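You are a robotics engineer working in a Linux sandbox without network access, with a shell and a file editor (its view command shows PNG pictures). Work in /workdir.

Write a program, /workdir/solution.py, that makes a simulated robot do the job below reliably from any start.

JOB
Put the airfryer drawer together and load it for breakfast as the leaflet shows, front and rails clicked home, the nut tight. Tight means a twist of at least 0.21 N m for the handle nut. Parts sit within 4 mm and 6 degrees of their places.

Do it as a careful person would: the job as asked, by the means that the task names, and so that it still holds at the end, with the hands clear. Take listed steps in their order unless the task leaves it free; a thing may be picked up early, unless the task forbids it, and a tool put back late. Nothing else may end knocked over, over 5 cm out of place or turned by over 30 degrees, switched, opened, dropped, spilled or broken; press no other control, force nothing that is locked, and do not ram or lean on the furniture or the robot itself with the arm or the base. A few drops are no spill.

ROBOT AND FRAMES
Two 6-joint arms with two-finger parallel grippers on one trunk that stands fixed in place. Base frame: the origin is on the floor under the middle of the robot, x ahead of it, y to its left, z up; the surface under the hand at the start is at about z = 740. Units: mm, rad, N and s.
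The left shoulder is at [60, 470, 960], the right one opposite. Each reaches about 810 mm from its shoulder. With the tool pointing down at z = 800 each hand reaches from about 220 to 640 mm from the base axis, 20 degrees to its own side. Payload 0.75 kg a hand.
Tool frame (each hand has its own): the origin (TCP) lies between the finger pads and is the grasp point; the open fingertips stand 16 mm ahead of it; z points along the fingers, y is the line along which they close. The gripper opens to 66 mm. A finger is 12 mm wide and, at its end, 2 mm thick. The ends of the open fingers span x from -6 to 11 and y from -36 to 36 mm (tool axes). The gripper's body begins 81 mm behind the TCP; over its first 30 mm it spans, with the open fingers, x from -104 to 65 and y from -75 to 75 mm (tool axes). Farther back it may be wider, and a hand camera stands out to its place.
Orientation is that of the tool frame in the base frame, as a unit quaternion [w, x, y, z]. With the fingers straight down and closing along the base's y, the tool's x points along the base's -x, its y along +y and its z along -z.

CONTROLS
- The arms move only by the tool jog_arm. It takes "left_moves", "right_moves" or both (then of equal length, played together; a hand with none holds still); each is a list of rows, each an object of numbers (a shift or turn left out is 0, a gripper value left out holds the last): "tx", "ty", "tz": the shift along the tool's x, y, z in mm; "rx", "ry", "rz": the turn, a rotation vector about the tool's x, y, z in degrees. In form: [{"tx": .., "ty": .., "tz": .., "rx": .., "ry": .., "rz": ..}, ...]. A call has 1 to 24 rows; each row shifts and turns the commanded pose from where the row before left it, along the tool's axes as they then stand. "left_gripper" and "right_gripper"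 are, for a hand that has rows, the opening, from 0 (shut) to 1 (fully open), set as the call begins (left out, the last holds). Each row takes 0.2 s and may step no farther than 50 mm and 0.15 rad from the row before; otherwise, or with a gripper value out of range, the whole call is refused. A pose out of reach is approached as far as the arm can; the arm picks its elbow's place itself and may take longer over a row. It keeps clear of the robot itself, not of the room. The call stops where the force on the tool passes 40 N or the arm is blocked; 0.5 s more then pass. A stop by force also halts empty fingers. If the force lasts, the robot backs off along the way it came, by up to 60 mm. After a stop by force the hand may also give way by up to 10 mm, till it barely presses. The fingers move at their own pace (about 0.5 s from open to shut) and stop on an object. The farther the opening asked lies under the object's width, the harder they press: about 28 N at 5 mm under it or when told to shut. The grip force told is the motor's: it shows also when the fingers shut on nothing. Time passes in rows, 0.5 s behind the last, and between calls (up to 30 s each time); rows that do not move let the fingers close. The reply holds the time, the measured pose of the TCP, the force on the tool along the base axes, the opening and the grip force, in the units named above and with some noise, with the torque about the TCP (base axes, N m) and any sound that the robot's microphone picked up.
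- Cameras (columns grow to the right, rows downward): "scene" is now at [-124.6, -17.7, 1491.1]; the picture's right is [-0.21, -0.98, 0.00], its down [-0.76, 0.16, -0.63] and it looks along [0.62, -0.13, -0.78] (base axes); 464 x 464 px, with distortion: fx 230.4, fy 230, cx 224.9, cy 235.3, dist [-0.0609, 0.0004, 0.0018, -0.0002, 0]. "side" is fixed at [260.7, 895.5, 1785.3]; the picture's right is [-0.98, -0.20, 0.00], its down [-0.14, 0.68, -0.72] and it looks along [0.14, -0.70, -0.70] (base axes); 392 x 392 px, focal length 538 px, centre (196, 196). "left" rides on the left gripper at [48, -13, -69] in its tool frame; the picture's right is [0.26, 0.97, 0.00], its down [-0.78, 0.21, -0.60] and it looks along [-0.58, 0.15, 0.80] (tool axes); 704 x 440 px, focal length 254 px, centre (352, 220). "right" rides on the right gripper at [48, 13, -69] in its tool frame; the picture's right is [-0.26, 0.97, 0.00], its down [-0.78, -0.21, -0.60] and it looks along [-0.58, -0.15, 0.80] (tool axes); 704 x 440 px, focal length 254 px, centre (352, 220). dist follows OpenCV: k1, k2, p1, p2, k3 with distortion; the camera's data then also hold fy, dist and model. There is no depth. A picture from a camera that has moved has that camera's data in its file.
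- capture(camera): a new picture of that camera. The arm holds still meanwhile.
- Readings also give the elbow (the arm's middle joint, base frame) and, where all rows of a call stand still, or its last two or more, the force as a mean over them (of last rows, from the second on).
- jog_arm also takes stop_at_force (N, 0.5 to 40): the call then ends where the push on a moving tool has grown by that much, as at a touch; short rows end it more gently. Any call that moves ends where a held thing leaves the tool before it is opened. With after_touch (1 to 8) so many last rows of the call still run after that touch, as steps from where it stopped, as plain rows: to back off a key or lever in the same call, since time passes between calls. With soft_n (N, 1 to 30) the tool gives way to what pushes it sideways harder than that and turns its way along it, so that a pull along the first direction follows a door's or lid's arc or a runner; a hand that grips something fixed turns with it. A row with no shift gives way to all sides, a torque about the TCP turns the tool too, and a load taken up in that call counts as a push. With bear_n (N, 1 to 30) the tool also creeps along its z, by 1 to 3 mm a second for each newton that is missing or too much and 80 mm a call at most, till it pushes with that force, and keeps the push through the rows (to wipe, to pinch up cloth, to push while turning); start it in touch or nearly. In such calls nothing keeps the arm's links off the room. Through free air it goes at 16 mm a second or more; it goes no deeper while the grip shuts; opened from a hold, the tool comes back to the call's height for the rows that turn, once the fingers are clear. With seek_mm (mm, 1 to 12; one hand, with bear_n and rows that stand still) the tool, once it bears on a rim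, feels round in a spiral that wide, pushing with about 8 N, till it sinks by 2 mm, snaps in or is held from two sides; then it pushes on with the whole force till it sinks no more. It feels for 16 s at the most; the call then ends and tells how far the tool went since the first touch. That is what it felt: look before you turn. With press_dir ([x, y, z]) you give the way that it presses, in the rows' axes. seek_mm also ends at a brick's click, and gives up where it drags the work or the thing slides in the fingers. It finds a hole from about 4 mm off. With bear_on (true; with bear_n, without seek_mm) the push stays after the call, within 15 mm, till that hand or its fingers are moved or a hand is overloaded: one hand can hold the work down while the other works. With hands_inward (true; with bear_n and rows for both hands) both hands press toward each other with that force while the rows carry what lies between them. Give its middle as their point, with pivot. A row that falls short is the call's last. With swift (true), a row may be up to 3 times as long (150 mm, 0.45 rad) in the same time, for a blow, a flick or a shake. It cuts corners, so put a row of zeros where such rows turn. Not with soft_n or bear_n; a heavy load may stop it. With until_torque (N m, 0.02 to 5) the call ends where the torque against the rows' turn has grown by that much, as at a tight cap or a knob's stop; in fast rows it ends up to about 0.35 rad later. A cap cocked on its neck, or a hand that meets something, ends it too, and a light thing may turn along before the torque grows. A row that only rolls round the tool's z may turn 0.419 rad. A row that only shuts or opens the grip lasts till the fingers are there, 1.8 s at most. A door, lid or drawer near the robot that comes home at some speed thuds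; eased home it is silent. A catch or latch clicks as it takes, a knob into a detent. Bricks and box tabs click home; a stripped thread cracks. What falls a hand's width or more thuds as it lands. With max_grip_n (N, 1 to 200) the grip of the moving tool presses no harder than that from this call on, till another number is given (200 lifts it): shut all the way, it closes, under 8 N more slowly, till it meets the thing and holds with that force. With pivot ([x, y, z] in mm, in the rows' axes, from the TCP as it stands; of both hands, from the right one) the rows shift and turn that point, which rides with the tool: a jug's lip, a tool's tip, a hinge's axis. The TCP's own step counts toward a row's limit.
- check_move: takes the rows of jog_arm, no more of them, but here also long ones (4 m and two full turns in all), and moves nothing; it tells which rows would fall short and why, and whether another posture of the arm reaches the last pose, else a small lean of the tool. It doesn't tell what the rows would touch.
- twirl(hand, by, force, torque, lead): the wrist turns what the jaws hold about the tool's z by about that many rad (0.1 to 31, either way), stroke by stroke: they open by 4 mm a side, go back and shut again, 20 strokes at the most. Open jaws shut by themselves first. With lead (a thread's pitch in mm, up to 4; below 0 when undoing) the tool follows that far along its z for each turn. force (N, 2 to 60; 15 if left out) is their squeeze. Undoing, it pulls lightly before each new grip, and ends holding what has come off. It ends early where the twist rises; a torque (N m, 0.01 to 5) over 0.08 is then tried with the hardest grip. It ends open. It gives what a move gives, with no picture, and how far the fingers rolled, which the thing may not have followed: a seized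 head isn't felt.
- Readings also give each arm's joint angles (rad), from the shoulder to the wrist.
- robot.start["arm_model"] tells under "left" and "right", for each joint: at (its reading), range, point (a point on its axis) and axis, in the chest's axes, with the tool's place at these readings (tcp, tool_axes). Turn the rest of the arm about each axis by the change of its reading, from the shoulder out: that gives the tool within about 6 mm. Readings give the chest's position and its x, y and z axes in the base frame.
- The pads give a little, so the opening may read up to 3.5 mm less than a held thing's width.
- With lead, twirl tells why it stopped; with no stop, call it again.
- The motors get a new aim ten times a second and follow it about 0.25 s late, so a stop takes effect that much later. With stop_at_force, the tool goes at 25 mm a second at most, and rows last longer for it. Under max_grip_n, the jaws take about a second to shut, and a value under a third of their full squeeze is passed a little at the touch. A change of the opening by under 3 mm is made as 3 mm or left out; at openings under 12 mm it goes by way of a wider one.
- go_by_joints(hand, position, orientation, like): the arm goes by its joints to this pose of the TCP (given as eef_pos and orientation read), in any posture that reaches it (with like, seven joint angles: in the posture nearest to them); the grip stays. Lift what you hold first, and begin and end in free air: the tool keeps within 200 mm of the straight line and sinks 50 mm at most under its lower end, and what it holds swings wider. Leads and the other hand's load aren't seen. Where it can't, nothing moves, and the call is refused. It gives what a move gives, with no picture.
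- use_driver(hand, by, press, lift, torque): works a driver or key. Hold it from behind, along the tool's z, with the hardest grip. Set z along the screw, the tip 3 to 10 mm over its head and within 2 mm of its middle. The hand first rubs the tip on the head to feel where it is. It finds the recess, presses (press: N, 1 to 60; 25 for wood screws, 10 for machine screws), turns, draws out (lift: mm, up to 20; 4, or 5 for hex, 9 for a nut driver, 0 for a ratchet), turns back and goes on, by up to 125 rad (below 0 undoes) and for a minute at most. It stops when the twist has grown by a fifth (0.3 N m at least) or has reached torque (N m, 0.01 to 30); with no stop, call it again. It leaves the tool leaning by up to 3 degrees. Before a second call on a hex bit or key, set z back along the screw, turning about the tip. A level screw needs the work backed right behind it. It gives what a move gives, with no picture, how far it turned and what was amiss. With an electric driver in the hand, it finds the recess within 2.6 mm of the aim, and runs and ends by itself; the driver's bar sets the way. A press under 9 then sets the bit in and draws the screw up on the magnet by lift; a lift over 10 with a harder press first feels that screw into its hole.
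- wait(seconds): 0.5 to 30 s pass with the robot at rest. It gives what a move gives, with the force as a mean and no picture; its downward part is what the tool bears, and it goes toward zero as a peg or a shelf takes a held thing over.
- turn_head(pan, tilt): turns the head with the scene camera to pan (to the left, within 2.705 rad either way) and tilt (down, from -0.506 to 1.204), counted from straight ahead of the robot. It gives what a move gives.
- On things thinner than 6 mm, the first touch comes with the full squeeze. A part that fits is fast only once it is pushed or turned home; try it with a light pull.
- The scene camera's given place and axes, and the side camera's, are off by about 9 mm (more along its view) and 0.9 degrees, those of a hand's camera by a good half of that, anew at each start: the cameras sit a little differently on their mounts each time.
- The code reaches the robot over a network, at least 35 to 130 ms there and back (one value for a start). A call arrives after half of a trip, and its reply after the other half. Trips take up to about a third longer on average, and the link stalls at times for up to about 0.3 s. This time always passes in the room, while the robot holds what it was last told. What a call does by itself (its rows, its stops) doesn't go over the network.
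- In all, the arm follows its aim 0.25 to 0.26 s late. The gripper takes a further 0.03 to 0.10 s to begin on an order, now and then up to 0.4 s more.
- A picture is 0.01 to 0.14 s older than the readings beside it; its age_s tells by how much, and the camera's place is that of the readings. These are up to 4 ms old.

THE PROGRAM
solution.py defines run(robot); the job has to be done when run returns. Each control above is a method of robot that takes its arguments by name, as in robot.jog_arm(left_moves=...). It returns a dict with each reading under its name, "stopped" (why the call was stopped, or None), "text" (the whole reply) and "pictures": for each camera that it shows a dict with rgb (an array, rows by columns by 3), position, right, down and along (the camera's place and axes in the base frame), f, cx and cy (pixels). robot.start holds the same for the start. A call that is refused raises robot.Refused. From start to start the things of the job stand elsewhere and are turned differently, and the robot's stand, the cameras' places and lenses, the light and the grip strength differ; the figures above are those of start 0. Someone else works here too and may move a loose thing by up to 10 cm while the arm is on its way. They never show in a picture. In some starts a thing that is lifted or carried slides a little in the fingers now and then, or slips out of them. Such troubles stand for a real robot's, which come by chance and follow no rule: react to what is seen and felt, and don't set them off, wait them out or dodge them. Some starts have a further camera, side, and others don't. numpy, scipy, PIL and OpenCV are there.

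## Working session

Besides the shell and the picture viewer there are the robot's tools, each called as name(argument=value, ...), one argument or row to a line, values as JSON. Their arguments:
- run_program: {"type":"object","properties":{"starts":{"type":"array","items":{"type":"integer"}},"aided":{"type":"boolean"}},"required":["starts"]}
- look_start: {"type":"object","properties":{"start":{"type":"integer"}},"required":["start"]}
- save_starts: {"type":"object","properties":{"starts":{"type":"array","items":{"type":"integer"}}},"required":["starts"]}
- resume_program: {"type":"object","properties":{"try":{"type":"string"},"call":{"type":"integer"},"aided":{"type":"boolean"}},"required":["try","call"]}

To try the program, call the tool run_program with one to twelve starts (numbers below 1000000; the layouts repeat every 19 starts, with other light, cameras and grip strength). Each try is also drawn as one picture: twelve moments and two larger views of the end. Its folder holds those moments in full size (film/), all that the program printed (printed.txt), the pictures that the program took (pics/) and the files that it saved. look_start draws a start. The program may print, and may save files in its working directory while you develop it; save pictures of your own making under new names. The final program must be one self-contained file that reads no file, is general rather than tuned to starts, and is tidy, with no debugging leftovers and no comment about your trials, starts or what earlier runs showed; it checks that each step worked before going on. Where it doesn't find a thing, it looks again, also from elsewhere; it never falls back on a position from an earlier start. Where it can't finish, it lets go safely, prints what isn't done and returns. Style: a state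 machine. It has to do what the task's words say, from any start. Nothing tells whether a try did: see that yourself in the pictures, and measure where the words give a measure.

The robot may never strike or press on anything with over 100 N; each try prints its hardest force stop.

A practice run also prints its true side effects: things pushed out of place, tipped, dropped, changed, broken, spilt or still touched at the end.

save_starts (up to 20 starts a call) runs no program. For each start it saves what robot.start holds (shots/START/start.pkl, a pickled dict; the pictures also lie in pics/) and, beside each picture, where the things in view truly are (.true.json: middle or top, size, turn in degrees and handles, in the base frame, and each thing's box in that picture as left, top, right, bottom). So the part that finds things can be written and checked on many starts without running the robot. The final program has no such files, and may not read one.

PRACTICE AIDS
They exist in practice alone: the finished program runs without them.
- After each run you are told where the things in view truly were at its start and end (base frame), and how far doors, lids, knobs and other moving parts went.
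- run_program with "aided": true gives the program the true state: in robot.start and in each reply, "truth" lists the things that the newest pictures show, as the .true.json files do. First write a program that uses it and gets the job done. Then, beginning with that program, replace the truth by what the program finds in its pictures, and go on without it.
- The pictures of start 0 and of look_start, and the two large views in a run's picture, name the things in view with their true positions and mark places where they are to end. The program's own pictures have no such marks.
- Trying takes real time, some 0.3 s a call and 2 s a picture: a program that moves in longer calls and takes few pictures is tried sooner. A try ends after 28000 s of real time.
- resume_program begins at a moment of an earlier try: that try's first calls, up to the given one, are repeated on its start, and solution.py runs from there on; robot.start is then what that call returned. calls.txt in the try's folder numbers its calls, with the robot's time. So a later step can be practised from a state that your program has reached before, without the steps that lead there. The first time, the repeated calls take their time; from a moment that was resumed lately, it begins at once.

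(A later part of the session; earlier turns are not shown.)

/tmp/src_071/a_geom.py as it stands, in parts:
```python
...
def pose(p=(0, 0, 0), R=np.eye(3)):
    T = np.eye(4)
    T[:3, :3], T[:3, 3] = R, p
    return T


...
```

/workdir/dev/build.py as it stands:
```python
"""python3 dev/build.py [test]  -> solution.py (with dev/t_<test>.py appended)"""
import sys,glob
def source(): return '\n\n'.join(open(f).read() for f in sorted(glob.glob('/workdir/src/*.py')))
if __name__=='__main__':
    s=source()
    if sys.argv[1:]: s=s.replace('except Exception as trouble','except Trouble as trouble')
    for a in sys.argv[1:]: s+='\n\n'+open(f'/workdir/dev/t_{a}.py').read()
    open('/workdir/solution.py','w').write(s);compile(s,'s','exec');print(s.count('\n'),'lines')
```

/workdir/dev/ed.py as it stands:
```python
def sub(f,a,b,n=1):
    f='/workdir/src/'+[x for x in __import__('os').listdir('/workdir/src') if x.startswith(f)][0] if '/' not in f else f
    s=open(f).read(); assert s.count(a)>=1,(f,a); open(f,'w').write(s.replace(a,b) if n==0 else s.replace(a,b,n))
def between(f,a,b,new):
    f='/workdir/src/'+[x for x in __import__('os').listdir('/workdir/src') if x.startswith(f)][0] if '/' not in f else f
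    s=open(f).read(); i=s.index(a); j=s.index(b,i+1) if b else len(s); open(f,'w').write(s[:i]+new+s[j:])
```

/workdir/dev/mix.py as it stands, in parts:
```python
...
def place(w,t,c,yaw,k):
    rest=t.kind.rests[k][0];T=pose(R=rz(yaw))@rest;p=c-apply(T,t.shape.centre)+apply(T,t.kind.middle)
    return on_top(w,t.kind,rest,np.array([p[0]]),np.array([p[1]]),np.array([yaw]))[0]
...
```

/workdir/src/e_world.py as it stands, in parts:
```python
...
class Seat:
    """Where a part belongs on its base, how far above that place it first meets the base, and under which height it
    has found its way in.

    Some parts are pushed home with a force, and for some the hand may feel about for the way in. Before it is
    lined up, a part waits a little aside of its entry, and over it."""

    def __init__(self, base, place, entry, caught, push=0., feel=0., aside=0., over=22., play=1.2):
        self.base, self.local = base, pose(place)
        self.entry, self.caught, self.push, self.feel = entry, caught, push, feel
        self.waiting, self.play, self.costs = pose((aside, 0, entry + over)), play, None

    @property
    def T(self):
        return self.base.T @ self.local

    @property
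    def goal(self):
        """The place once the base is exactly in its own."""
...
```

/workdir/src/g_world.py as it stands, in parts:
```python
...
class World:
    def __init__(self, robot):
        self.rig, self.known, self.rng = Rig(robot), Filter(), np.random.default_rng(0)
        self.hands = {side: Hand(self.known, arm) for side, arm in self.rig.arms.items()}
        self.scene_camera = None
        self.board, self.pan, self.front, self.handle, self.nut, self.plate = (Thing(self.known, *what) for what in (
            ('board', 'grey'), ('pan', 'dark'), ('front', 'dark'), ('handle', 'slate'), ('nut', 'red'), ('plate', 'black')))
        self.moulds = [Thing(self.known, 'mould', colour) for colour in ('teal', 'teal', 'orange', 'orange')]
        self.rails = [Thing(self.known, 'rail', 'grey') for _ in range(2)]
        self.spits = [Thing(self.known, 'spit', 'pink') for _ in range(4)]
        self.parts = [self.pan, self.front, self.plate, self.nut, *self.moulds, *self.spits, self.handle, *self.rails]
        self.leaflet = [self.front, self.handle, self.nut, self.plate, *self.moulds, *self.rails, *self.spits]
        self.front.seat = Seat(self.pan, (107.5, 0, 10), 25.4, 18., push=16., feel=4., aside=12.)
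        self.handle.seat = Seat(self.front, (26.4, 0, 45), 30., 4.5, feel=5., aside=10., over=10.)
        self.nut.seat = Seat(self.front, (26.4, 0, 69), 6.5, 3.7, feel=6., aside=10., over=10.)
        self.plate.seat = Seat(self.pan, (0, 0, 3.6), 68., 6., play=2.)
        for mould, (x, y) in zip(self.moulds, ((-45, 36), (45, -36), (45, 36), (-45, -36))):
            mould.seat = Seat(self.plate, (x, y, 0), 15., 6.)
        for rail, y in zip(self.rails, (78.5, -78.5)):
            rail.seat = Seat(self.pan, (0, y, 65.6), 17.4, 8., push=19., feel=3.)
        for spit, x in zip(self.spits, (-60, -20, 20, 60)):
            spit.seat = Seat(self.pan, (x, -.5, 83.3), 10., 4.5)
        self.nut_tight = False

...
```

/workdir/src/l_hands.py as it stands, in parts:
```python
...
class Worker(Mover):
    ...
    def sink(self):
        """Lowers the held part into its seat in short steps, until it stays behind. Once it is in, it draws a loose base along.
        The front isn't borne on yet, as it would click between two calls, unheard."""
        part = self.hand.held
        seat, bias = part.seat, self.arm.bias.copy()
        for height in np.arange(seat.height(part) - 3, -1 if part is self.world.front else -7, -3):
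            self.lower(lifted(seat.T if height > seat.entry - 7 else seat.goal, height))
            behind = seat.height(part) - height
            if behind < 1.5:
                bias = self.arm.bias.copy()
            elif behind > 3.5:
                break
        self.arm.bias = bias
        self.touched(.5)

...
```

```bash
cd /workdir/dev; export OMP_NUM_THREADS=1 OPENBLAS_NUM_THREADS=1 PYTHONPATH=.:$PYTHONPATH; python3 - <<'E'
from ed import *
sub('e_','''    Some parts are pushed home with a force, and for some the hand may feel about for the way in. Before it is
    lined up, a part waits a little aside of its entry, and over it."""

    def __init__(self, base, place, entry, caught, push=0., feel=0., aside=0., over=22., play=1.2):
        self.base, self.local = base, pose(place)
        self.entry, self.caught, self.push, self.feel = entry, caught, push, feel
''','''    Some parts are pushed home with a force, and for some the hand may feel about for the way in. Before it is
    lined up, a part waits a little aside of its entry, and over it. It is lowered toward a height beyond its place."""

    def __init__(self, base, place, entry, caught, push=0., feel=0., aside=0., over=22., play=1.2, beyond=7.):
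        self.base, self.local = base, pose(place)
        self.entry, self.caught, self.push, self.feel, self.beyond = entry, caught, push, feel, beyond
''')
sub('g_',"25.4, 18., push=16., feel=4., aside=12.)","25.4, 18., push=16., feel=4., aside=12., beyond=1.)")
sub('g_',"(x, -.5, 83.3), 10., 4.5)","(x, -.5, 83.3), 10., 4.5, beyond=4.)")
sub('l_',"-1 if part is self.world.front else -7, -3)","-seat.beyond, -3)")
E
python3 build.py log; rm -rf /tmp/src_072; cp -r ../src /tmp/src_072; (nice -n 15 python3 mix.py "range(300,360)" > /tmp/mix.txt 2>&1 &)
```

```text
3239 lines
```

run_program(
  starts=[512,513,514,515,516,517,518,529,531,533,549,568],
  aided=true,
)

```text
start 512: the program ran to its end; ended at 1808 s after 1136 calls; force stops 0; side effects: none; picture: runs/072_start512/film.png
truly, at the start (base frame, mm): fryer pan middle [530.0, 47.0, 789.0], turned -175.0 degrees; drawer handle middle [379.0, -145.0, 757.0], turned 75.0 degrees; crisper plate middle [532.0, 285.0, 773.0], turned 74.0 degrees; teal egg mould middle [322.0, 217.0, 768.0], turned -106.0 degrees; orange egg mould middle [278.0, 443.0, 768.0], turned -2.0 degrees; orange egg mould middle [429.0, 483.0, 765.0], turned -144.0 degrees; teal egg mould middle [349.0, 426.0, 768.0], turned -89.0 degrees; sausage spit middle [440.0, -263.0, 763.0], turned -89.0 degrees; sausage spit middle [441.0, -303.0, 763.0], turned -89.0 degrees; sausage spit middle [441.0, -343.0, 763.0], turned -89.0 degrees; sausage spit middle [442.0, -383.0, 763.0], turned -89.0 degrees; drawer front middle [503.0, -161.0, 790.0], turned -89.0 degrees; handle nut middle [310.0, -140.0, 755.0], turned -89.0 degrees; notched rail middle [365.0, 41.0, 761.0], turned -89.0 degrees; notched rail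 middle [313.0, 40.0, 761.0], turned -89.0 degrees; white kitchen board middle [440.0, 22.0, 755.0], turned -89.0 degrees
truly, at the end (base frame, mm): fryer pan middle [382.0, 15.0, 789.0], turned 166.0 degrees; drawer handle middle [231.0, 52.0, 812.0], turned 164.0 degrees; crisper plate middle [394.0, 12.0, 777.0], turned 166.0 degrees; teal egg mould middle [429.0, -34.0, 772.0], turned -42.0 degrees; orange egg mould middle [446.0, 36.0, 772.0], turned -90.0 degrees; orange egg mould middle [342.0, -13.0, 772.0], turned -142.0 degrees; teal egg mould middle [359.0, 57.0, 772.0], turned -125.0 degrees; sausage spit middle [337.0, 31.0, 832.0], turned 166.0 degrees; sausage spit middle [414.0, 12.0, 832.0], turned 166.0 degrees; sausage spit middle [375.0, 21.0, 832.0], turned 166.0 degrees; sausage spit middle [454.0, 4.0, 832.0], turned 166.0 degrees; drawer front middle [276.0, 41.0, 800.0], turned 166.0 degrees; handle nut middle [264.0, 44.0, 829.0], turned 160.0 degrees; notched rail middle [412.0, 89.0, 827.0], turned 166.0 degrees; notched rail middle [375.0, -64.0, 827.0], turned 166.0 degrees
[68] fetch: the left hand was stopped in lifting: stopped in row 9 (left hand): the held thing 
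[69] recover: the rail has left the fingers
[1135] The drawer is put together and loaded.
JUDGE 14/14 seen, worst 2.5 
calls 1136 clock 1808 real 1621 cpu 188 troubles 2

start 513: the program ran to its end; ended at 1697 s after 968 calls; force stops 0; side effects: none; picture: runs/072_start513/film.png
truly, at the start (base frame, mm): fryer pan middle [495.0, -111.0, 789.0], turned -90.0 degrees; drawer handle middle [365.0, -280.0, 757.0], turned -90.0 degrees; crisper plate middle [535.0, 117.0, 773.0], turned -19.0 degrees; teal egg mould middle [280.0, 211.0, 768.0], turned -127.0 degrees; orange egg mould middle [352.0, 76.0, 768.0], turned -170.0 degrees; orange egg mould middle [360.0, 167.0, 768.0], turned 88.0 degrees; teal egg mould middle [411.0, 311.0, 768.0], turned 70.0 degrees; sausage spit middle [436.0, -405.0, 763.0], turned -90.0 degrees; sausage spit middle [436.0, -445.0, 763.0], turned -90.0 degrees; sausage spit middle [436.0, -485.0, 763.0], turned -90.0 degrees; sausage spit middle [436.0, -525.0, 763.0], turned -90.0 degrees; drawer front middle [500.0, -304.0, 790.0], turned -90.0 degrees; handle nut middle [308.0, -280.0, 755.0], turned -90.0 degrees; notched rail middle [365.0, -100.0, 761.0], turned -90.0 degrees; notched rail middle [322.0, -116.0, 753.0], turned 82.0 degrees; white kitchen board middle [440.0, -120.0, 755.0], turned -90.0 degrees
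truly, at the end (base frame, mm): fryer pan middle [413.0, -42.0, 789.0], turned -51.0 degrees; drawer handle middle [511.0, -164.0, 812.0], turned -53.0 degrees; crisper plate middle [407.0, -34.0, 777.0], turned -51.0 degrees; teal egg mould middle [407.0, -91.0, 772.0], turned -47.0 degrees; orange egg mould middle [351.0, -22.0, 772.0], turned -128.0 degrees; orange egg mould middle [463.0, -45.0, 772.0], turned -8.0 degrees; teal egg mould middle [406.0, 24.0, 772.0], turned 36.0 degrees; sausage spit middle [437.0, -404.0, 763.0], turned -90.0 degrees; sausage spit middle [437.0, -444.0, 763.0], turned -90.0 degrees; sausage spit middle [437.0, -484.0, 763.0], turned -90.0 degrees; sausage spit middle [437.0, -524.0, 763.0], turned -90.0 degrees; drawer front middle [482.0, -127.0, 800.0], turned -51.0 degrees; handle nut middle [490.0, -137.0, 829.0], turned 138.0 degrees; notched rail middle [466.0, 16.0, 827.0], turned -51.0 degrees; notched rail middle [619.0, -435.0, 745.0], turned 90.0 degrees; drawer leaflet middle [807.0, -235.0, 873.0], turned -105.0 degrees
[134] set_down: the rail is not where it was
[832] check: the orange mould does not sit in its place
[953] decide: there is no way to put the rail in
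[957] decide: there is no way to put the rail in
[959] decide: there is no way to put the rail in
[961] decide: there is no way to put the rail in
[963] decide: there is no way to put the rail in
[965] decide: there is no way to put the rail in
[967] decide: there is no way to put the rail in
JUDGE 14/14 seen, worst 454.1 spit[ 248 -205  -69]y-39t0 spit[ 279 -230  -69]y-39t0 spit[ 310 -255  -69]y-39t0 spit[ 341 -280  -69]y-39t0 rail[447  -9 -82]y-39t90
calls 968 clock 1694 real 1436 cpu 179 troubles 9

start 514: the program ran to its end; ended at 1650 s after 1029 calls; force stops 0; side effects: none; picture: runs/072_start514/film.png
truly, at the start (base frame, mm): fryer pan middle [545.0, -61.0, 789.0], turned -90.0 degrees; drawer handle middle [415.0, -230.0, 757.0], turned -90.0 degrees; crisper plate middle [559.0, 236.0, 773.0], turned 88.0 degrees; teal egg mould middle [330.0, 223.0, 768.0], turned 18.0 degrees; orange egg mould middle [330.0, 355.0, 768.0], turned 148.0 degrees; orange egg mould middle [406.0, 274.0, 768.0], turned -96.0 degrees; teal egg mould middle [504.0, 491.0, 760.0], turned 124.0 degrees; sausage spit middle [486.0, -354.0, 763.0], turned -90.0 degrees; sausage spit middle [486.0, -394.0, 763.0], turned -90.0 degrees; sausage spit middle [486.0, -434.0, 763.0], turned -90.0 degrees; sausage spit middle [486.0, -474.0, 763.0], turned -90.0 degrees; drawer front middle [550.0, -254.0, 790.0], turned -90.0 degrees; handle nut middle [371.0, -212.0, 755.0], turned -100.0 degrees; notched rail middle [415.0, -50.0, 761.0], turned -90.0 degrees; notched rail middle [363.0, -50.0, 761.0], turned -90.0 degrees; white kitchen board middle [490.0, -70.0, 755.0], turned -90.0 degrees
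truly, at the end (base frame, mm): fryer pan middle [431.0, -29.0, 789.0], turned -178.0 degrees; drawer handle middle [275.0, -34.0, 812.0], turned 179.0 degrees; crisper plate middle [444.0, -30.0, 777.0], turned 2.0 degrees; teal egg mould middle [490.0, -64.0, 772.0], turned -97.0 degrees; orange egg mould middle [400.0, -67.0, 772.0], turned -30.0 degrees; orange egg mould middle [487.0, 7.0, 772.0], turned -167.0 degrees; teal egg mould middle [398.0, 5.0, 772.0], turned 36.0 degrees; sausage spit middle [383.0, -26.0, 832.0], turned -178.0 degrees; sausage spit middle [423.0, -25.0, 832.0], turned -178.0 degrees; sausage spit middle [463.0, -24.0, 832.0], turned -178.0 degrees; sausage spit middle [503.0, -23.0, 832.0], turned -178.0 degrees; drawer front middle [322.0, -33.0, 800.0], turned -178.0 degrees; handle nut middle [310.0, -33.0, 829.0], turned 180.0 degrees; notched rail middle [440.0, 50.0, 827.0], turned 2.0 degrees; notched rail middle [446.0, -107.0, 827.0], turned -178.0 degrees
[1028] The drawer is put together and loaded.
JUDGE 14/14 seen, worst 2.2 
calls 1029 clock 1650 real 1348 cpu 147 troubles 0

start 515: the program ran to its end; ended at 2093 s after 1279 calls; force stops 0; side effects: none; picture: runs/072_start515/film.png
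truly, at the start (base frame, mm): fryer pan middle [588.0, -123.0, 789.0], turned 131.0 degrees; drawer handle middle [416.0, -290.0, 757.0], turned -88.0 degrees; crisper plate middle [599.0, 175.0, 769.0], turned 176.0 degrees; teal egg mould middle [322.0, 49.0, 768.0], turned -21.0 degrees; orange egg mould middle [321.0, 221.0, 768.0], turned -70.0 degrees; orange egg mould middle [475.0, 300.0, 768.0], turned -176.0 degrees; teal egg mould middle [479.0, 380.0, 760.0], turned 146.0 degrees; sausage spit middle [491.0, -413.0, 763.0], turned -88.0 degrees; sausage spit middle [493.0, -453.0, 763.0], turned -88.0 degrees; sausage spit middle [494.0, -493.0, 763.0], turned -88.0 degrees; sausage spit middle [495.0, -533.0, 763.0], turned -88.0 degrees; drawer front middle [552.0, -310.0, 790.0], turned -88.0 degrees; handle nut middle [343.0, -303.0, 755.0], turned 43.0 degrees; notched rail middle [411.0, -110.0, 761.0], turned -88.0 degrees; notched rail middle [359.0, -112.0, 761.0], turned -88.0 degrees; white kitchen board middle [486.0, -128.0, 755.0], turned -88.0 degrees
truly, at the end (base frame, mm): fryer pan middle [425.0, -49.0, 789.0], turned -68.0 degrees; drawer handle middle [484.0, -193.0, 812.0], turned -67.0 degrees; crisper plate middle [422.0, -38.0, 777.0], turned 112.0 degrees; teal egg mould middle [439.0, 17.0, 772.0], turned 4.0 degrees; orange egg mould middle [472.0, -67.0, 772.0], turned -140.0 degrees; orange egg mould middle [372.0, -10.0, 772.0], turned 116.0 degrees; teal egg mould middle [405.0, -93.0, 772.0], turned 165.0 degrees; sausage spit middle [409.0, -20.0, 832.0], turned -68.0 degrees; sausage spit middle [394.0, 17.0, 832.0], turned -68.0 degrees; sausage spit middle [438.0, -96.0, 832.0], turned -68.0 degrees; sausage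 spit middle [423.0, -58.0, 832.0], turned -68.0 degrees; drawer front middle [465.0, -151.0, 800.0], turned -68.0 degrees; handle nut middle [470.0, -162.0, 829.0], turned 85.0 degrees; notched rail middle [494.0, -9.0, 827.0], turned -68.0 degrees; notched rail middle [348.0, -67.0, 827.0], turned -68.0 degrees
[69] set_down: the left hand was stopped on its way: stopped in row 5 (left hand): the held thi
[70] recover: the rail has left the fingers
[876] fetch: the orange mould is no longer before the fingers
[1278] The drawer is put together and loaded.
JUDGE 14/14 seen, worst 1.9 
calls 1279 clock 2092 real 1723 cpu 178 troubles 3

start 516: the program ran to its end; ended at 1934 s after 1166 calls; force stops 0; side effects: none; picture: runs/072_start516/film.png
truly, at the start (base frame, mm): fryer pan middle [623.0, -133.0, 789.0], turned 96.0 degrees; drawer handle middle [315.0, -375.0, 755.0], turned 106.0 degrees; crisper plate middle [589.0, 145.0, 773.0], turned 146.0 degrees; teal egg mould middle [360.0, 281.0, 768.0], turned 158.0 degrees; orange egg mould middle [327.0, 155.0, 768.0], turned 35.0 degrees; orange egg mould middle [409.0, 185.0, 768.0], turned 164.0 degrees; teal egg mould middle [482.0, 335.0, 768.0], turned -140.0 degrees; sausage spit middle [486.0, -398.0, 763.0], turned -90.0 degrees; sausage spit middle [486.0, -438.0, 763.0], turned -90.0 degrees; sausage spit middle [486.0, -478.0, 763.0], turned -90.0 degrees; sausage spit middle [486.0, -518.0, 763.0], turned -90.0 degrees; drawer front middle [550.0, -297.0, 790.0], turned -90.0 degrees; handle nut middle [357.0, -273.0, 755.0], turned -90.0 degrees; notched rail middle [414.0, -93.0, 761.0], turned -90.0 degrees; notched rail middle [355.0, -78.0, 753.0], turned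 -100.0 degrees; white kitchen board middle [489.0, -113.0, 755.0], turned -90.0 degrees
truly, at the end (base frame, mm): fryer pan middle [437.0, -47.0, 789.0], turned -75.0 degrees; drawer handle middle [477.0, -199.0, 812.0], turned -77.0 degrees; crisper plate middle [435.0, -37.0, 777.0], turned 104.0 degrees; teal egg mould middle [459.0, 16.0, 772.0], turned 95.0 degrees; orange egg mould middle [481.0, -72.0, 772.0], turned -73.0 degrees; orange egg mould middle [389.0, -2.0, 772.0], turned 106.0 degrees; teal egg mould middle [411.0, -89.0, 772.0], turned -127.0 degrees; sausage spit middle [435.0, -56.0, 832.0], turned -75.0 degrees; sausage spit middle [413.0, 21.0, 832.0], turned -75.0 degrees; sausage spit middle [424.0, -18.0, 832.0], turned -75.0 degrees; sausage spit middle [445.0, -95.0, 832.0], turned -75.0 degrees; drawer front middle [465.0, -153.0, 800.0], turned -75.0 degrees; handle nut middle [468.0, -165.0, 829.0], turned -51.0 degrees; notched rail middle [510.0, -16.0, 827.0], turned 105.0 degrees; notched rail middle [358.0, -56.0, 827.0], turned -75.0 degrees
[811] insert: the orange mould does not come into line with its seat
[1165] The drawer is put together and loaded.
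JUDGE 14/14 seen, worst 2.1 
calls 1166 clock 1934 real 1655 cpu 167 troubles 1

start 517: the program ran to its end; ended at 1713 s after 1044 calls; force stops 0; side effects: none; picture: runs/072_start517/film.png
truly, at the start (base frame, mm): fryer pan middle [495.0, -111.0, 789.0], turned -90.0 degrees; drawer handle middle [365.0, -280.0, 757.0], turned -90.0 degrees; crisper plate middle [545.0, 127.0, 773.0], turned -69.0 degrees; teal egg mould middle [277.0, 242.0, 768.0], turned 124.0 degrees; orange egg mould middle [298.0, 123.0, 768.0], turned -108.0 degrees; orange egg mould middle [355.0, 205.0, 768.0], turned -90.0 degrees; teal egg mould middle [472.0, 381.0, 760.0], turned -95.0 degrees; sausage spit middle [436.0, -404.0, 763.0], turned -90.0 degrees; sausage spit middle [436.0, -444.0, 763.0], turned -90.0 degrees; sausage spit middle [436.0, -484.0, 763.0], turned -90.0 degrees; sausage spit middle [436.0, -524.0, 763.0], turned -90.0 degrees; drawer front middle [500.0, -304.0, 790.0], turned -90.0 degrees; handle nut middle [308.0, -280.0, 755.0], turned -90.0 degrees; notched rail middle [365.0, -100.0, 761.0], turned -90.0 degrees; notched rail middle [313.0, -100.0, 761.0], turned -90.0 degrees; white kitchen board middle [440.0, -120.0, 755.0], turned -90.0 degrees
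truly, at the end (base frame, mm): fryer pan middle [396.0, -45.0, 789.0], turned -66.0 degrees; drawer handle middle [458.0, -188.0, 812.0], turned -69.0 degrees; crisper plate middle [391.0, -36.0, 777.0], turned -66.0 degrees; teal egg mould middle [405.0, 20.0, 772.0], turned 71.0 degrees; orange egg mould middle [340.0, -9.0, 772.0], turned -130.0 degrees; orange egg mould middle [442.0, -63.0, 772.0], turned -176.0 degrees; teal egg mould middle [376.0, -92.0, 772.0], turned -100.0 degrees; sausage spit middle [380.0, -18.0, 832.0], turned -66.0 degrees; sausage spit middle [363.0, 19.0, 832.0], turned -67.0 degrees; sausage spit middle [395.0, -54.0, 832.0], turned -66.0 degrees; sausage spit middle [411.0, -92.0, 832.0], turned -66.0 degrees; drawer front middle [440.0, -146.0, 800.0], turned -66.0 degrees; handle nut middle [445.0, -157.0, 829.0], turned -50.0 degrees; notched rail middle [319.0, -66.0, 827.0], turned -66.0 degrees; notched rail middle [463.0, -3.0, 827.0], turned -66.0 degrees; orange t-shirt middle [634.0, 554.0, 775.0], its own corners (two of the hem, then the upper outer ends) [[693.0, 579.0, 741.0], [643.0, 532.0, 741.0], [528.0, 565.0, 741.0], [609.0, 593.0, 741.0]], the middle of its top edge [618.0, 575.0, 817.0], 17% lying open
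[1043] The drawer is put together and loaded.
JUDGE 14/14 seen, worst 2.2 
calls 1044 clock 1713 real 1383 cpu 148 troubles 0

start 518: the program ran to its end; ended at 2051 s after 1123 calls; force stops 0; side effects: fry rail0 on the floor; picture: runs/072_start518/film.png
truly, at the start (base frame, mm): fryer pan middle [538.0, -15.0, 789.0], turned 178.0 degrees; drawer handle middle [437.0, -258.0, 757.0], turned -4.0 degrees; crisper plate middle [570.0, 361.0, 769.0], turned -29.0 degrees; teal egg mould middle [466.0, 156.0, 768.0], turned -66.0 degrees; orange egg mould middle [325.0, 323.0, 768.0], turned 121.0 degrees; orange egg mould middle [401.0, 306.0, 768.0], turned -91.0 degrees; teal egg mould middle [402.0, 386.0, 768.0], turned -91.0 degrees; sausage spit middle [476.0, -304.0, 763.0], turned -91.0 degrees; sausage spit middle [475.0, -344.0, 763.0], turned -91.0 degrees; sausage spit middle [475.0, -384.0, 763.0], turned -91.0 degrees; sausage spit middle [474.0, -424.0, 763.0], turned -91.0 degrees; drawer front middle [541.0, -204.0, 790.0], turned -91.0 degrees; handle nut middle [330.0, -175.0, 755.0], turned 89.0 degrees; notched rail middle [408.0, 1.0, 761.0], turned -91.0 degrees; notched rail middle [343.0, 5.0, 753.0], turned -90.0 degrees; white kitchen board middle [482.0, -20.0, 755.0], turned -91.0 degrees
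truly, at the end (base frame, mm): fryer pan middle [410.0, -48.0, 789.0], turned -112.0 degrees; drawer handle middle [352.0, -193.0, 812.0], turned -114.0 degrees; crisper plate middle [415.0, -37.0, 777.0], turned -112.0 degrees; teal egg mould middle [465.0, -9.0, 772.0], turned 90.0 degrees; orange egg mould middle [398.0, 18.0, 772.0], turned 103.0 degrees; orange egg mould middle [431.0, -93.0, 772.0], turned 158.0 degrees; teal egg mould middle [364.0, -66.0, 772.0], turned -81.0 degrees; sausage spit middle [475.0, -304.0, 763.0], turned -91.0 degrees; sausage spit middle [475.0, -344.0, 763.0], turned -91.0 degrees; sausage spit middle [475.0, -384.0, 763.0], turned -91.0 degrees; sausage spit middle [474.0, -424.0, 763.0], turned -91.0 degrees; drawer front middle [369.0, -150.0, 800.0], turned -112.0 degrees; handle nut middle [365.0, -161.0, 829.0], turned 38.0 degrees; notched rail middle [272.0, -6.0, 5.0], turned -105.0 degrees; notched rail middle [487.0, -66.0, 827.0], turned 68.0 degrees
[867] decide: there is no way to put the rail in
[903] drag: the fingers did not get the pan
[1096] decide: there is no way to put the rail in
[1101] decide: there is no way to put the rail in
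[1105] decide: there is no way to put the rail in
[1109] decide: there is no way to put the rail in
[1113] decide: there is no way to put the rail in
[1117] decide: there is no way to put the rail in
[1122] Not done: rail, spit, spit, spit, spit
JUDGE 14/14 seen, worst 824.9 spit[165 161 -69]y21t0 spit[202 176 -69]y21t0 spit[239 191 -69]y21t0 spit[276 205 -69]y21t0 rail[  24  -65 -822]y7t90
calls 1123 clock 2051 real 1724 cpu 244 troubles 8

start 529: the program ran to its end; ended at 2181 s after 1284 calls; force stops 0; side effects: none; picture: runs/072_start529/film.png
truly, at the start (base frame, mm): fryer pan middle [623.0, 130.0, 789.0], turned -88.0 degrees; drawer handle middle [344.0, -271.0, 757.0], turned -70.0 degrees; crisper plate middle [557.0, 341.0, 773.0], turned -89.0 degrees; teal egg mould middle [369.0, 229.0, 768.0], turned 3.0 degrees; orange egg mould middle [305.0, 411.0, 765.0], turned 9.0 degrees; orange egg mould middle [400.0, 403.0, 768.0], turned -89.0 degrees; teal egg mould middle [515.0, 483.0, 768.0], turned -18.0 degrees; sausage spit middle [494.0, -205.0, 763.0], turned -89.0 degrees; sausage spit middle [495.0, -245.0, 763.0], turned -89.0 degrees; sausage spit middle [495.0, -285.0, 763.0], turned -89.0 degrees; sausage spit middle [496.0, -325.0, 763.0], turned -89.0 degrees; drawer front middle [545.0, -58.0, 772.0], turned 14.0 degrees; handle nut middle [363.0, -83.0, 755.0], turned -89.0 degrees; notched rail middle [411.0, 43.0, 753.0], turned -102.0 degrees; notched rail middle [365.0, 97.0, 761.0], turned -89.0 degrees; white kitchen board middle [492.0, 80.0, 755.0], turned -89.0 degrees
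truly, at the end (base frame, mm): fryer pan middle [431.0, -20.0, 789.0], turned -5.0 degrees; drawer handle middle [587.0, -31.0, 812.0], turned -5.0 degrees; crisper plate middle [421.0, -20.0, 777.0], turned 175.0 degrees; teal egg mould middle [378.0, 20.0, 772.0], turned -43.0 degrees; orange egg mould middle [469.0, 12.0, 772.0], turned -171.0 degrees; orange egg mould middle [373.0, -53.0, 772.0], turned -60.0 degrees; teal egg mould middle [463.0, -59.0, 772.0], turned 39.0 degrees; sausage spit middle [360.0, -19.0, 832.0], turned -5.0 degrees; sausage spit middle [440.0, -25.0, 832.0], turned -4.0 degrees; sausage spit middle [480.0, -28.0, 832.0], turned -5.0 degrees; sausage spit middle [400.0, -21.0, 832.0], turned -5.0 degrees; drawer front middle [540.0, -28.0, 800.0], turned -4.0 degrees; handle nut middle [552.0, -29.0, 829.0], turned 5.0 degrees; notched rail middle [414.0, -97.0, 827.0], turned 176.0 degrees; notched rail middle [426.0, 59.0, 827.0], turned -4.0 degrees
[39] fetch: the front is no longer before the fingers
[1283] The drawer is put together and loaded.
JUDGE 14/14 seen, worst 2.7 
calls 1284 clock 2181 real 1775 cpu 188 troubles 1

start 531: the program ran to its end; ended at 1772 s after 1109 calls; force stops 0; side effects: none; picture: runs/072_start531/film.png
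truly, at the start (base frame, mm): fryer pan middle [530.0, 47.0, 789.0], turned -175.0 degrees; drawer handle middle [379.0, -145.0, 757.0], turned 75.0 degrees; crisper plate middle [532.0, 285.0, 773.0], turned 74.0 degrees; teal egg mould middle [322.0, 217.0, 768.0], turned -106.0 degrees; orange egg mould middle [278.0, 443.0, 768.0], turned -2.0 degrees; orange egg mould middle [429.0, 483.0, 765.0], turned -144.0 degrees; teal egg mould middle [349.0, 426.0, 768.0], turned -89.0 degrees; sausage spit middle [440.0, -263.0, 763.0], turned -89.0 degrees; sausage spit middle [441.0, -303.0, 763.0], turned -89.0 degrees; sausage spit middle [441.0, -343.0, 763.0], turned -89.0 degrees; sausage spit middle [442.0, -383.0, 763.0], turned -89.0 degrees; drawer front middle [503.0, -161.0, 790.0], turned -89.0 degrees; handle nut middle [310.0, -140.0, 755.0], turned -89.0 degrees; notched rail middle [365.0, 41.0, 761.0], turned -89.0 degrees; notched rail middle [313.0, 40.0, 761.0], turned -89.0 degrees; white kitchen board middle [440.0, 22.0, 755.0], turned -89.0 degrees
truly, at the end (base frame, mm): fryer pan middle [382.0, 18.0, 789.0], turned -178.0 degrees; drawer handle middle [225.0, 14.0, 812.0], turned 179.0 degrees; crisper plate middle [394.0, 19.0, 777.0], turned 2.0 degrees; teal egg mould middle [440.0, -16.0, 772.0], turned -36.0 degrees; orange egg mould middle [438.0, 56.0, 772.0], turned -152.0 degrees; orange egg mould middle [350.0, -18.0, 772.0], turned -143.0 degrees; teal egg mould middle [348.0, 54.0, 772.0], turned -121.0 degrees; sausage spit middle [454.0, 25.0, 832.0], turned -178.0 degrees; sausage spit middle [374.0, 23.0, 832.0], turned -178.0 degrees; sausage spit middle [334.0, 21.0, 832.0], turned -178.0 degrees; sausage spit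 middle [414.0, 25.0, 832.0], turned -178.0 degrees; drawer front middle [272.0, 14.0, 800.0], turned -179.0 degrees; handle nut middle [260.0, 14.0, 829.0], turned 90.0 degrees; notched rail middle [391.0, 96.0, 827.0], turned 2.0 degrees; notched rail middle [396.0, -61.0, 827.0], turned -178.0 degrees
[1108] The drawer is put together and loaded.
JUDGE 14/14 seen, worst 1.6 
calls 1109 clock 1772 real 1408 cpu 151 troubles 0

start 533: the program ran to its end; ended at 352 s after 227 calls; force stops 7, the hardest at 40 N; side effects: fry pot is still touched; fry front is still touched; picture: runs/072_start533/film.png
truly, at the start (base frame, mm): fryer pan middle [545.0, -61.0, 789.0], turned -90.0 degrees; drawer handle middle [415.0, -230.0, 757.0], turned -90.0 degrees; crisper plate middle [559.0, 236.0, 773.0], turned 88.0 degrees; teal egg mould middle [330.0, 223.0, 768.0], turned 18.0 degrees; orange egg mould middle [330.0, 355.0, 768.0], turned 148.0 degrees; orange egg mould middle [406.0, 274.0, 768.0], turned -96.0 degrees; teal egg mould middle [504.0, 490.0, 760.0], turned 124.0 degrees; sausage spit middle [486.0, -355.0, 763.0], turned -90.0 degrees; sausage spit middle [486.0, -395.0, 763.0], turned -90.0 degrees; sausage spit middle [486.0, -435.0, 763.0], turned -90.0 degrees; sausage spit middle [486.0, -475.0, 763.0], turned -90.0 degrees; drawer front middle [550.0, -254.0, 790.0], turned -90.0 degrees; handle nut middle [371.0, -212.0, 755.0], turned -100.0 degrees; notched rail middle [415.0, -50.0, 761.0], turned -90.0 degrees; notched rail middle [363.0, -50.0, 761.0], turned -90.0 degrees; white kitchen board middle [490.0, -70.0, 755.0], turned -90.0 degrees
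truly, at the end (base frame, mm): fryer pan middle [624.0, -189.0, 896.0], turned 180.0 degrees; drawer handle middle [415.0, -230.0, 757.0], turned -90.0 degrees; crisper plate middle [559.0, 236.0, 773.0], turned 88.0 degrees; teal egg mould middle [330.0, 223.0, 768.0], turned 18.0 degrees; orange egg mould middle [330.0, 355.0, 768.0], turned 148.0 degrees; orange egg mould middle [406.0, 274.0, 768.0], turned -96.0 degrees; teal egg mould middle [504.0, 490.0, 760.0], turned 124.0 degrees; sausage spit middle [486.0, -355.0, 763.0], turned -90.0 degrees; sausage spit middle [486.0, -395.0, 763.0], turned -90.0 degrees; sausage spit middle [486.0, -435.0, 763.0], turned -90.0 degrees; sausage spit middle [486.0, -475.0, 763.0], turned -90.0 degrees; drawer front middle [517.0, -190.0, 874.0], turned -180.0 degrees; handle nut middle [371.0, -212.0, 755.0], turned -100.0 degrees; notched rail middle [344.0, -361.0, 761.0], turned -89.0 degrees; notched rail middle [623.0, -445.0, 761.0], turned -93.0 degrees; white kitchen board middle [490.0, -70.0, 755.0], turned -90.0 degrees
[166] insert: the front does not come into line with its seat
[210] check: the front is not where it was
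[220] search: the right hand was stopped on its way: stopped in row 3 (right hand): the force on
[221] survey: the right hand was stopped on its way: stopped in row 3 (right hand): the force on
[222] survey: the right hand was stopped on its way: stopped in row 3 (right hand): the force on
[223] survey: the right hand was stopped on its way: stopped in row 4 (right hand): the force on
[224] survey: the right hand was stopped on its way: stopped in row 3 (right hand): the force on
[225] search: the right hand was stopped on its way: stopped in row 3 (right hand): the force on
[226] survey: the right hand was stopped on its way: stopped in row 3 (right hand): the force on
JUDGE 14/14 seen, worst 661.6 handle[  53   39 -162]y90t0 plate[  78 -427 -110]y88t0 mould[ 262 -378 -110]y0t0 mould[ 352 -510 -110]y0t0 mould[ 276 -429 -110]y0t0
calls 227 clock 352 real 460 cpu 65 troubles 9

start 549: the program ran to its end; ended at 1894 s after 1202 calls; force stops 0; side effects: none; picture: runs/072_start549/film.png
truly, at the start (base frame, mm): fryer pan middle [596.0, -104.0, 789.0], turned 0.0 degrees; drawer handle middle [309.0, -408.0, 754.0], turned 78.0 degrees; crisper plate middle [624.0, 154.0, 769.0], turned -97.0 degrees; teal egg mould middle [431.0, 60.0, 768.0], turned 56.0 degrees; orange egg mould middle [343.0, 130.0, 768.0], turned -17.0 degrees; orange egg mould middle [405.0, 205.0, 768.0], turned -90.0 degrees; teal egg mould middle [449.0, 297.0, 768.0], turned 129.0 degrees; sausage spit middle [486.0, -404.0, 763.0], turned -90.0 degrees; sausage spit middle [486.0, -444.0, 763.0], turned -90.0 degrees; sausage spit middle [486.0, -484.0, 763.0], turned -90.0 degrees; sausage spit middle [486.0, -524.0, 763.0], turned -90.0 degrees; drawer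 front middle [550.0, -304.0, 790.0], turned -90.0 degrees; handle nut middle [358.0, -280.0, 755.0], turned -90.0 degrees; notched rail middle [415.0, -100.0, 761.0], turned -90.0 degrees; notched rail middle [363.0, -100.0, 761.0], turned -90.0 degrees; white kitchen board middle [490.0, -120.0, 755.0], turned -90.0 degrees
truly, at the end (base frame, mm): fryer pan middle [421.0, -44.0, 789.0], turned -82.0 degrees; drawer handle middle [443.0, -199.0, 812.0], turned -85.0 degrees; crisper plate middle [420.0, -34.0, 777.0], turned -81.0 degrees; teal egg mould middle [449.0, 16.0, 772.0], turned 82.0 degrees; orange egg mould middle [378.0, 5.0, 772.0], turned -68.0 degrees; orange egg mould middle [462.0, -73.0, 772.0], turned 162.0 degrees; teal egg mould middle [391.0, -84.0, 772.0], turned 153.0 degrees; sausage spit middle [413.0, -13.0, 832.0], turned -82.0 degrees; sausage spit middle [424.0, -92.0, 832.0], turned -82.0 degrees; sausage spit middle [406.0, 26.0, 832.0], turned -82.0 degrees; sausage spit middle [418.0, -53.0, 832.0], turned -82.0 degrees; drawer front middle [437.0, -153.0, 800.0], turned -82.0 degrees; handle nut middle [439.0, -165.0, 829.0], turned -62.0 degrees; notched rail middle [497.0, -22.0, 827.0], turned 98.0 degrees; notched rail middle [342.0, -45.0, 827.0], turned -82.0 degrees
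[1201] The drawer is put together and loaded.
JUDGE 14/14 seen, worst 2.1 
calls 1202 clock 1894 real 1627 cpu 178 troubles 0

start 568: the program ran to its end; ended at 1887 s after 1173 calls; force stops 0; side effects: none; picture: runs/072_start568/film.png
truly, at the start (base frame, mm): fryer pan middle [596.0, -104.0, 789.0], turned 0.0 degrees; drawer handle middle [309.0, -408.0, 754.0], turned 78.0 degrees; crisper plate middle [624.0, 154.0, 769.0], turned -97.0 degrees; teal egg mould middle [431.0, 60.0, 768.0], turned 56.0 degrees; orange egg mould middle [343.0, 130.0, 768.0], turned -17.0 degrees; orange egg mould middle [405.0, 205.0, 768.0], turned -90.0 degrees; teal egg mould middle [449.0, 297.0, 768.0], turned 129.0 degrees; sausage spit middle [486.0, -404.0, 763.0], turned -90.0 degrees; sausage spit middle [486.0, -444.0, 763.0], turned -90.0 degrees; sausage spit middle [486.0, -484.0, 763.0], turned -90.0 degrees; sausage spit middle [486.0, -524.0, 763.0], turned -90.0 degrees; drawer front middle [550.0, -304.0, 790.0], turned -90.0 degrees; handle nut middle [358.0, -280.0, 755.0], turned -90.0 degrees; notched rail middle [415.0, -100.0, 761.0], turned -90.0 degrees; notched rail middle [363.0, -100.0, 761.0], turned -90.0 degrees; white kitchen board middle [490.0, -120.0, 755.0], turned -90.0 degrees
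truly, at the end (base frame, mm): fryer pan middle [422.0, -19.0, 789.0], turned -81.0 degrees; drawer handle middle [448.0, -173.0, 812.0], turned -81.0 degrees; crisper plate middle [421.0, -8.0, 777.0], turned -80.0 degrees; teal egg mould middle [449.0, 42.0, 772.0], turned 36.0 degrees; orange egg mould middle [378.0, 30.0, 772.0], turned -72.0 degrees; orange egg mould middle [464.0, -47.0, 772.0], turned -164.0 degrees; teal egg mould middle [393.0, -59.0, 772.0], turned 124.0 degrees; sausage spit middle [418.0, -28.0, 832.0], turned -81.0 degrees; sausage spit middle [412.0, 12.0, 832.0], turned -81.0 degrees; sausage spit middle [405.0, 51.0, 832.0], turned -81.0 degrees; sausage spit middle [425.0, -67.0, 832.0], turned -80.0 degrees; drawer front middle [440.0, -127.0, 800.0], turned -81.0 degrees; handle nut middle [441.0, -139.0, 829.0], turned -121.0 degrees; notched rail middle [497.0, 5.0, 827.0], turned -81.0 degrees; notched rail middle [342.0, -21.0, 827.0], turned -81.0 degrees
[926] push_home: the rail did not click home
[1172] The drawer is put together and loaded.
JUDGE 14/14 seen, worst 1.9 
calls 1173 clock 1887 real 1574 cpu 163 troubles 1
```

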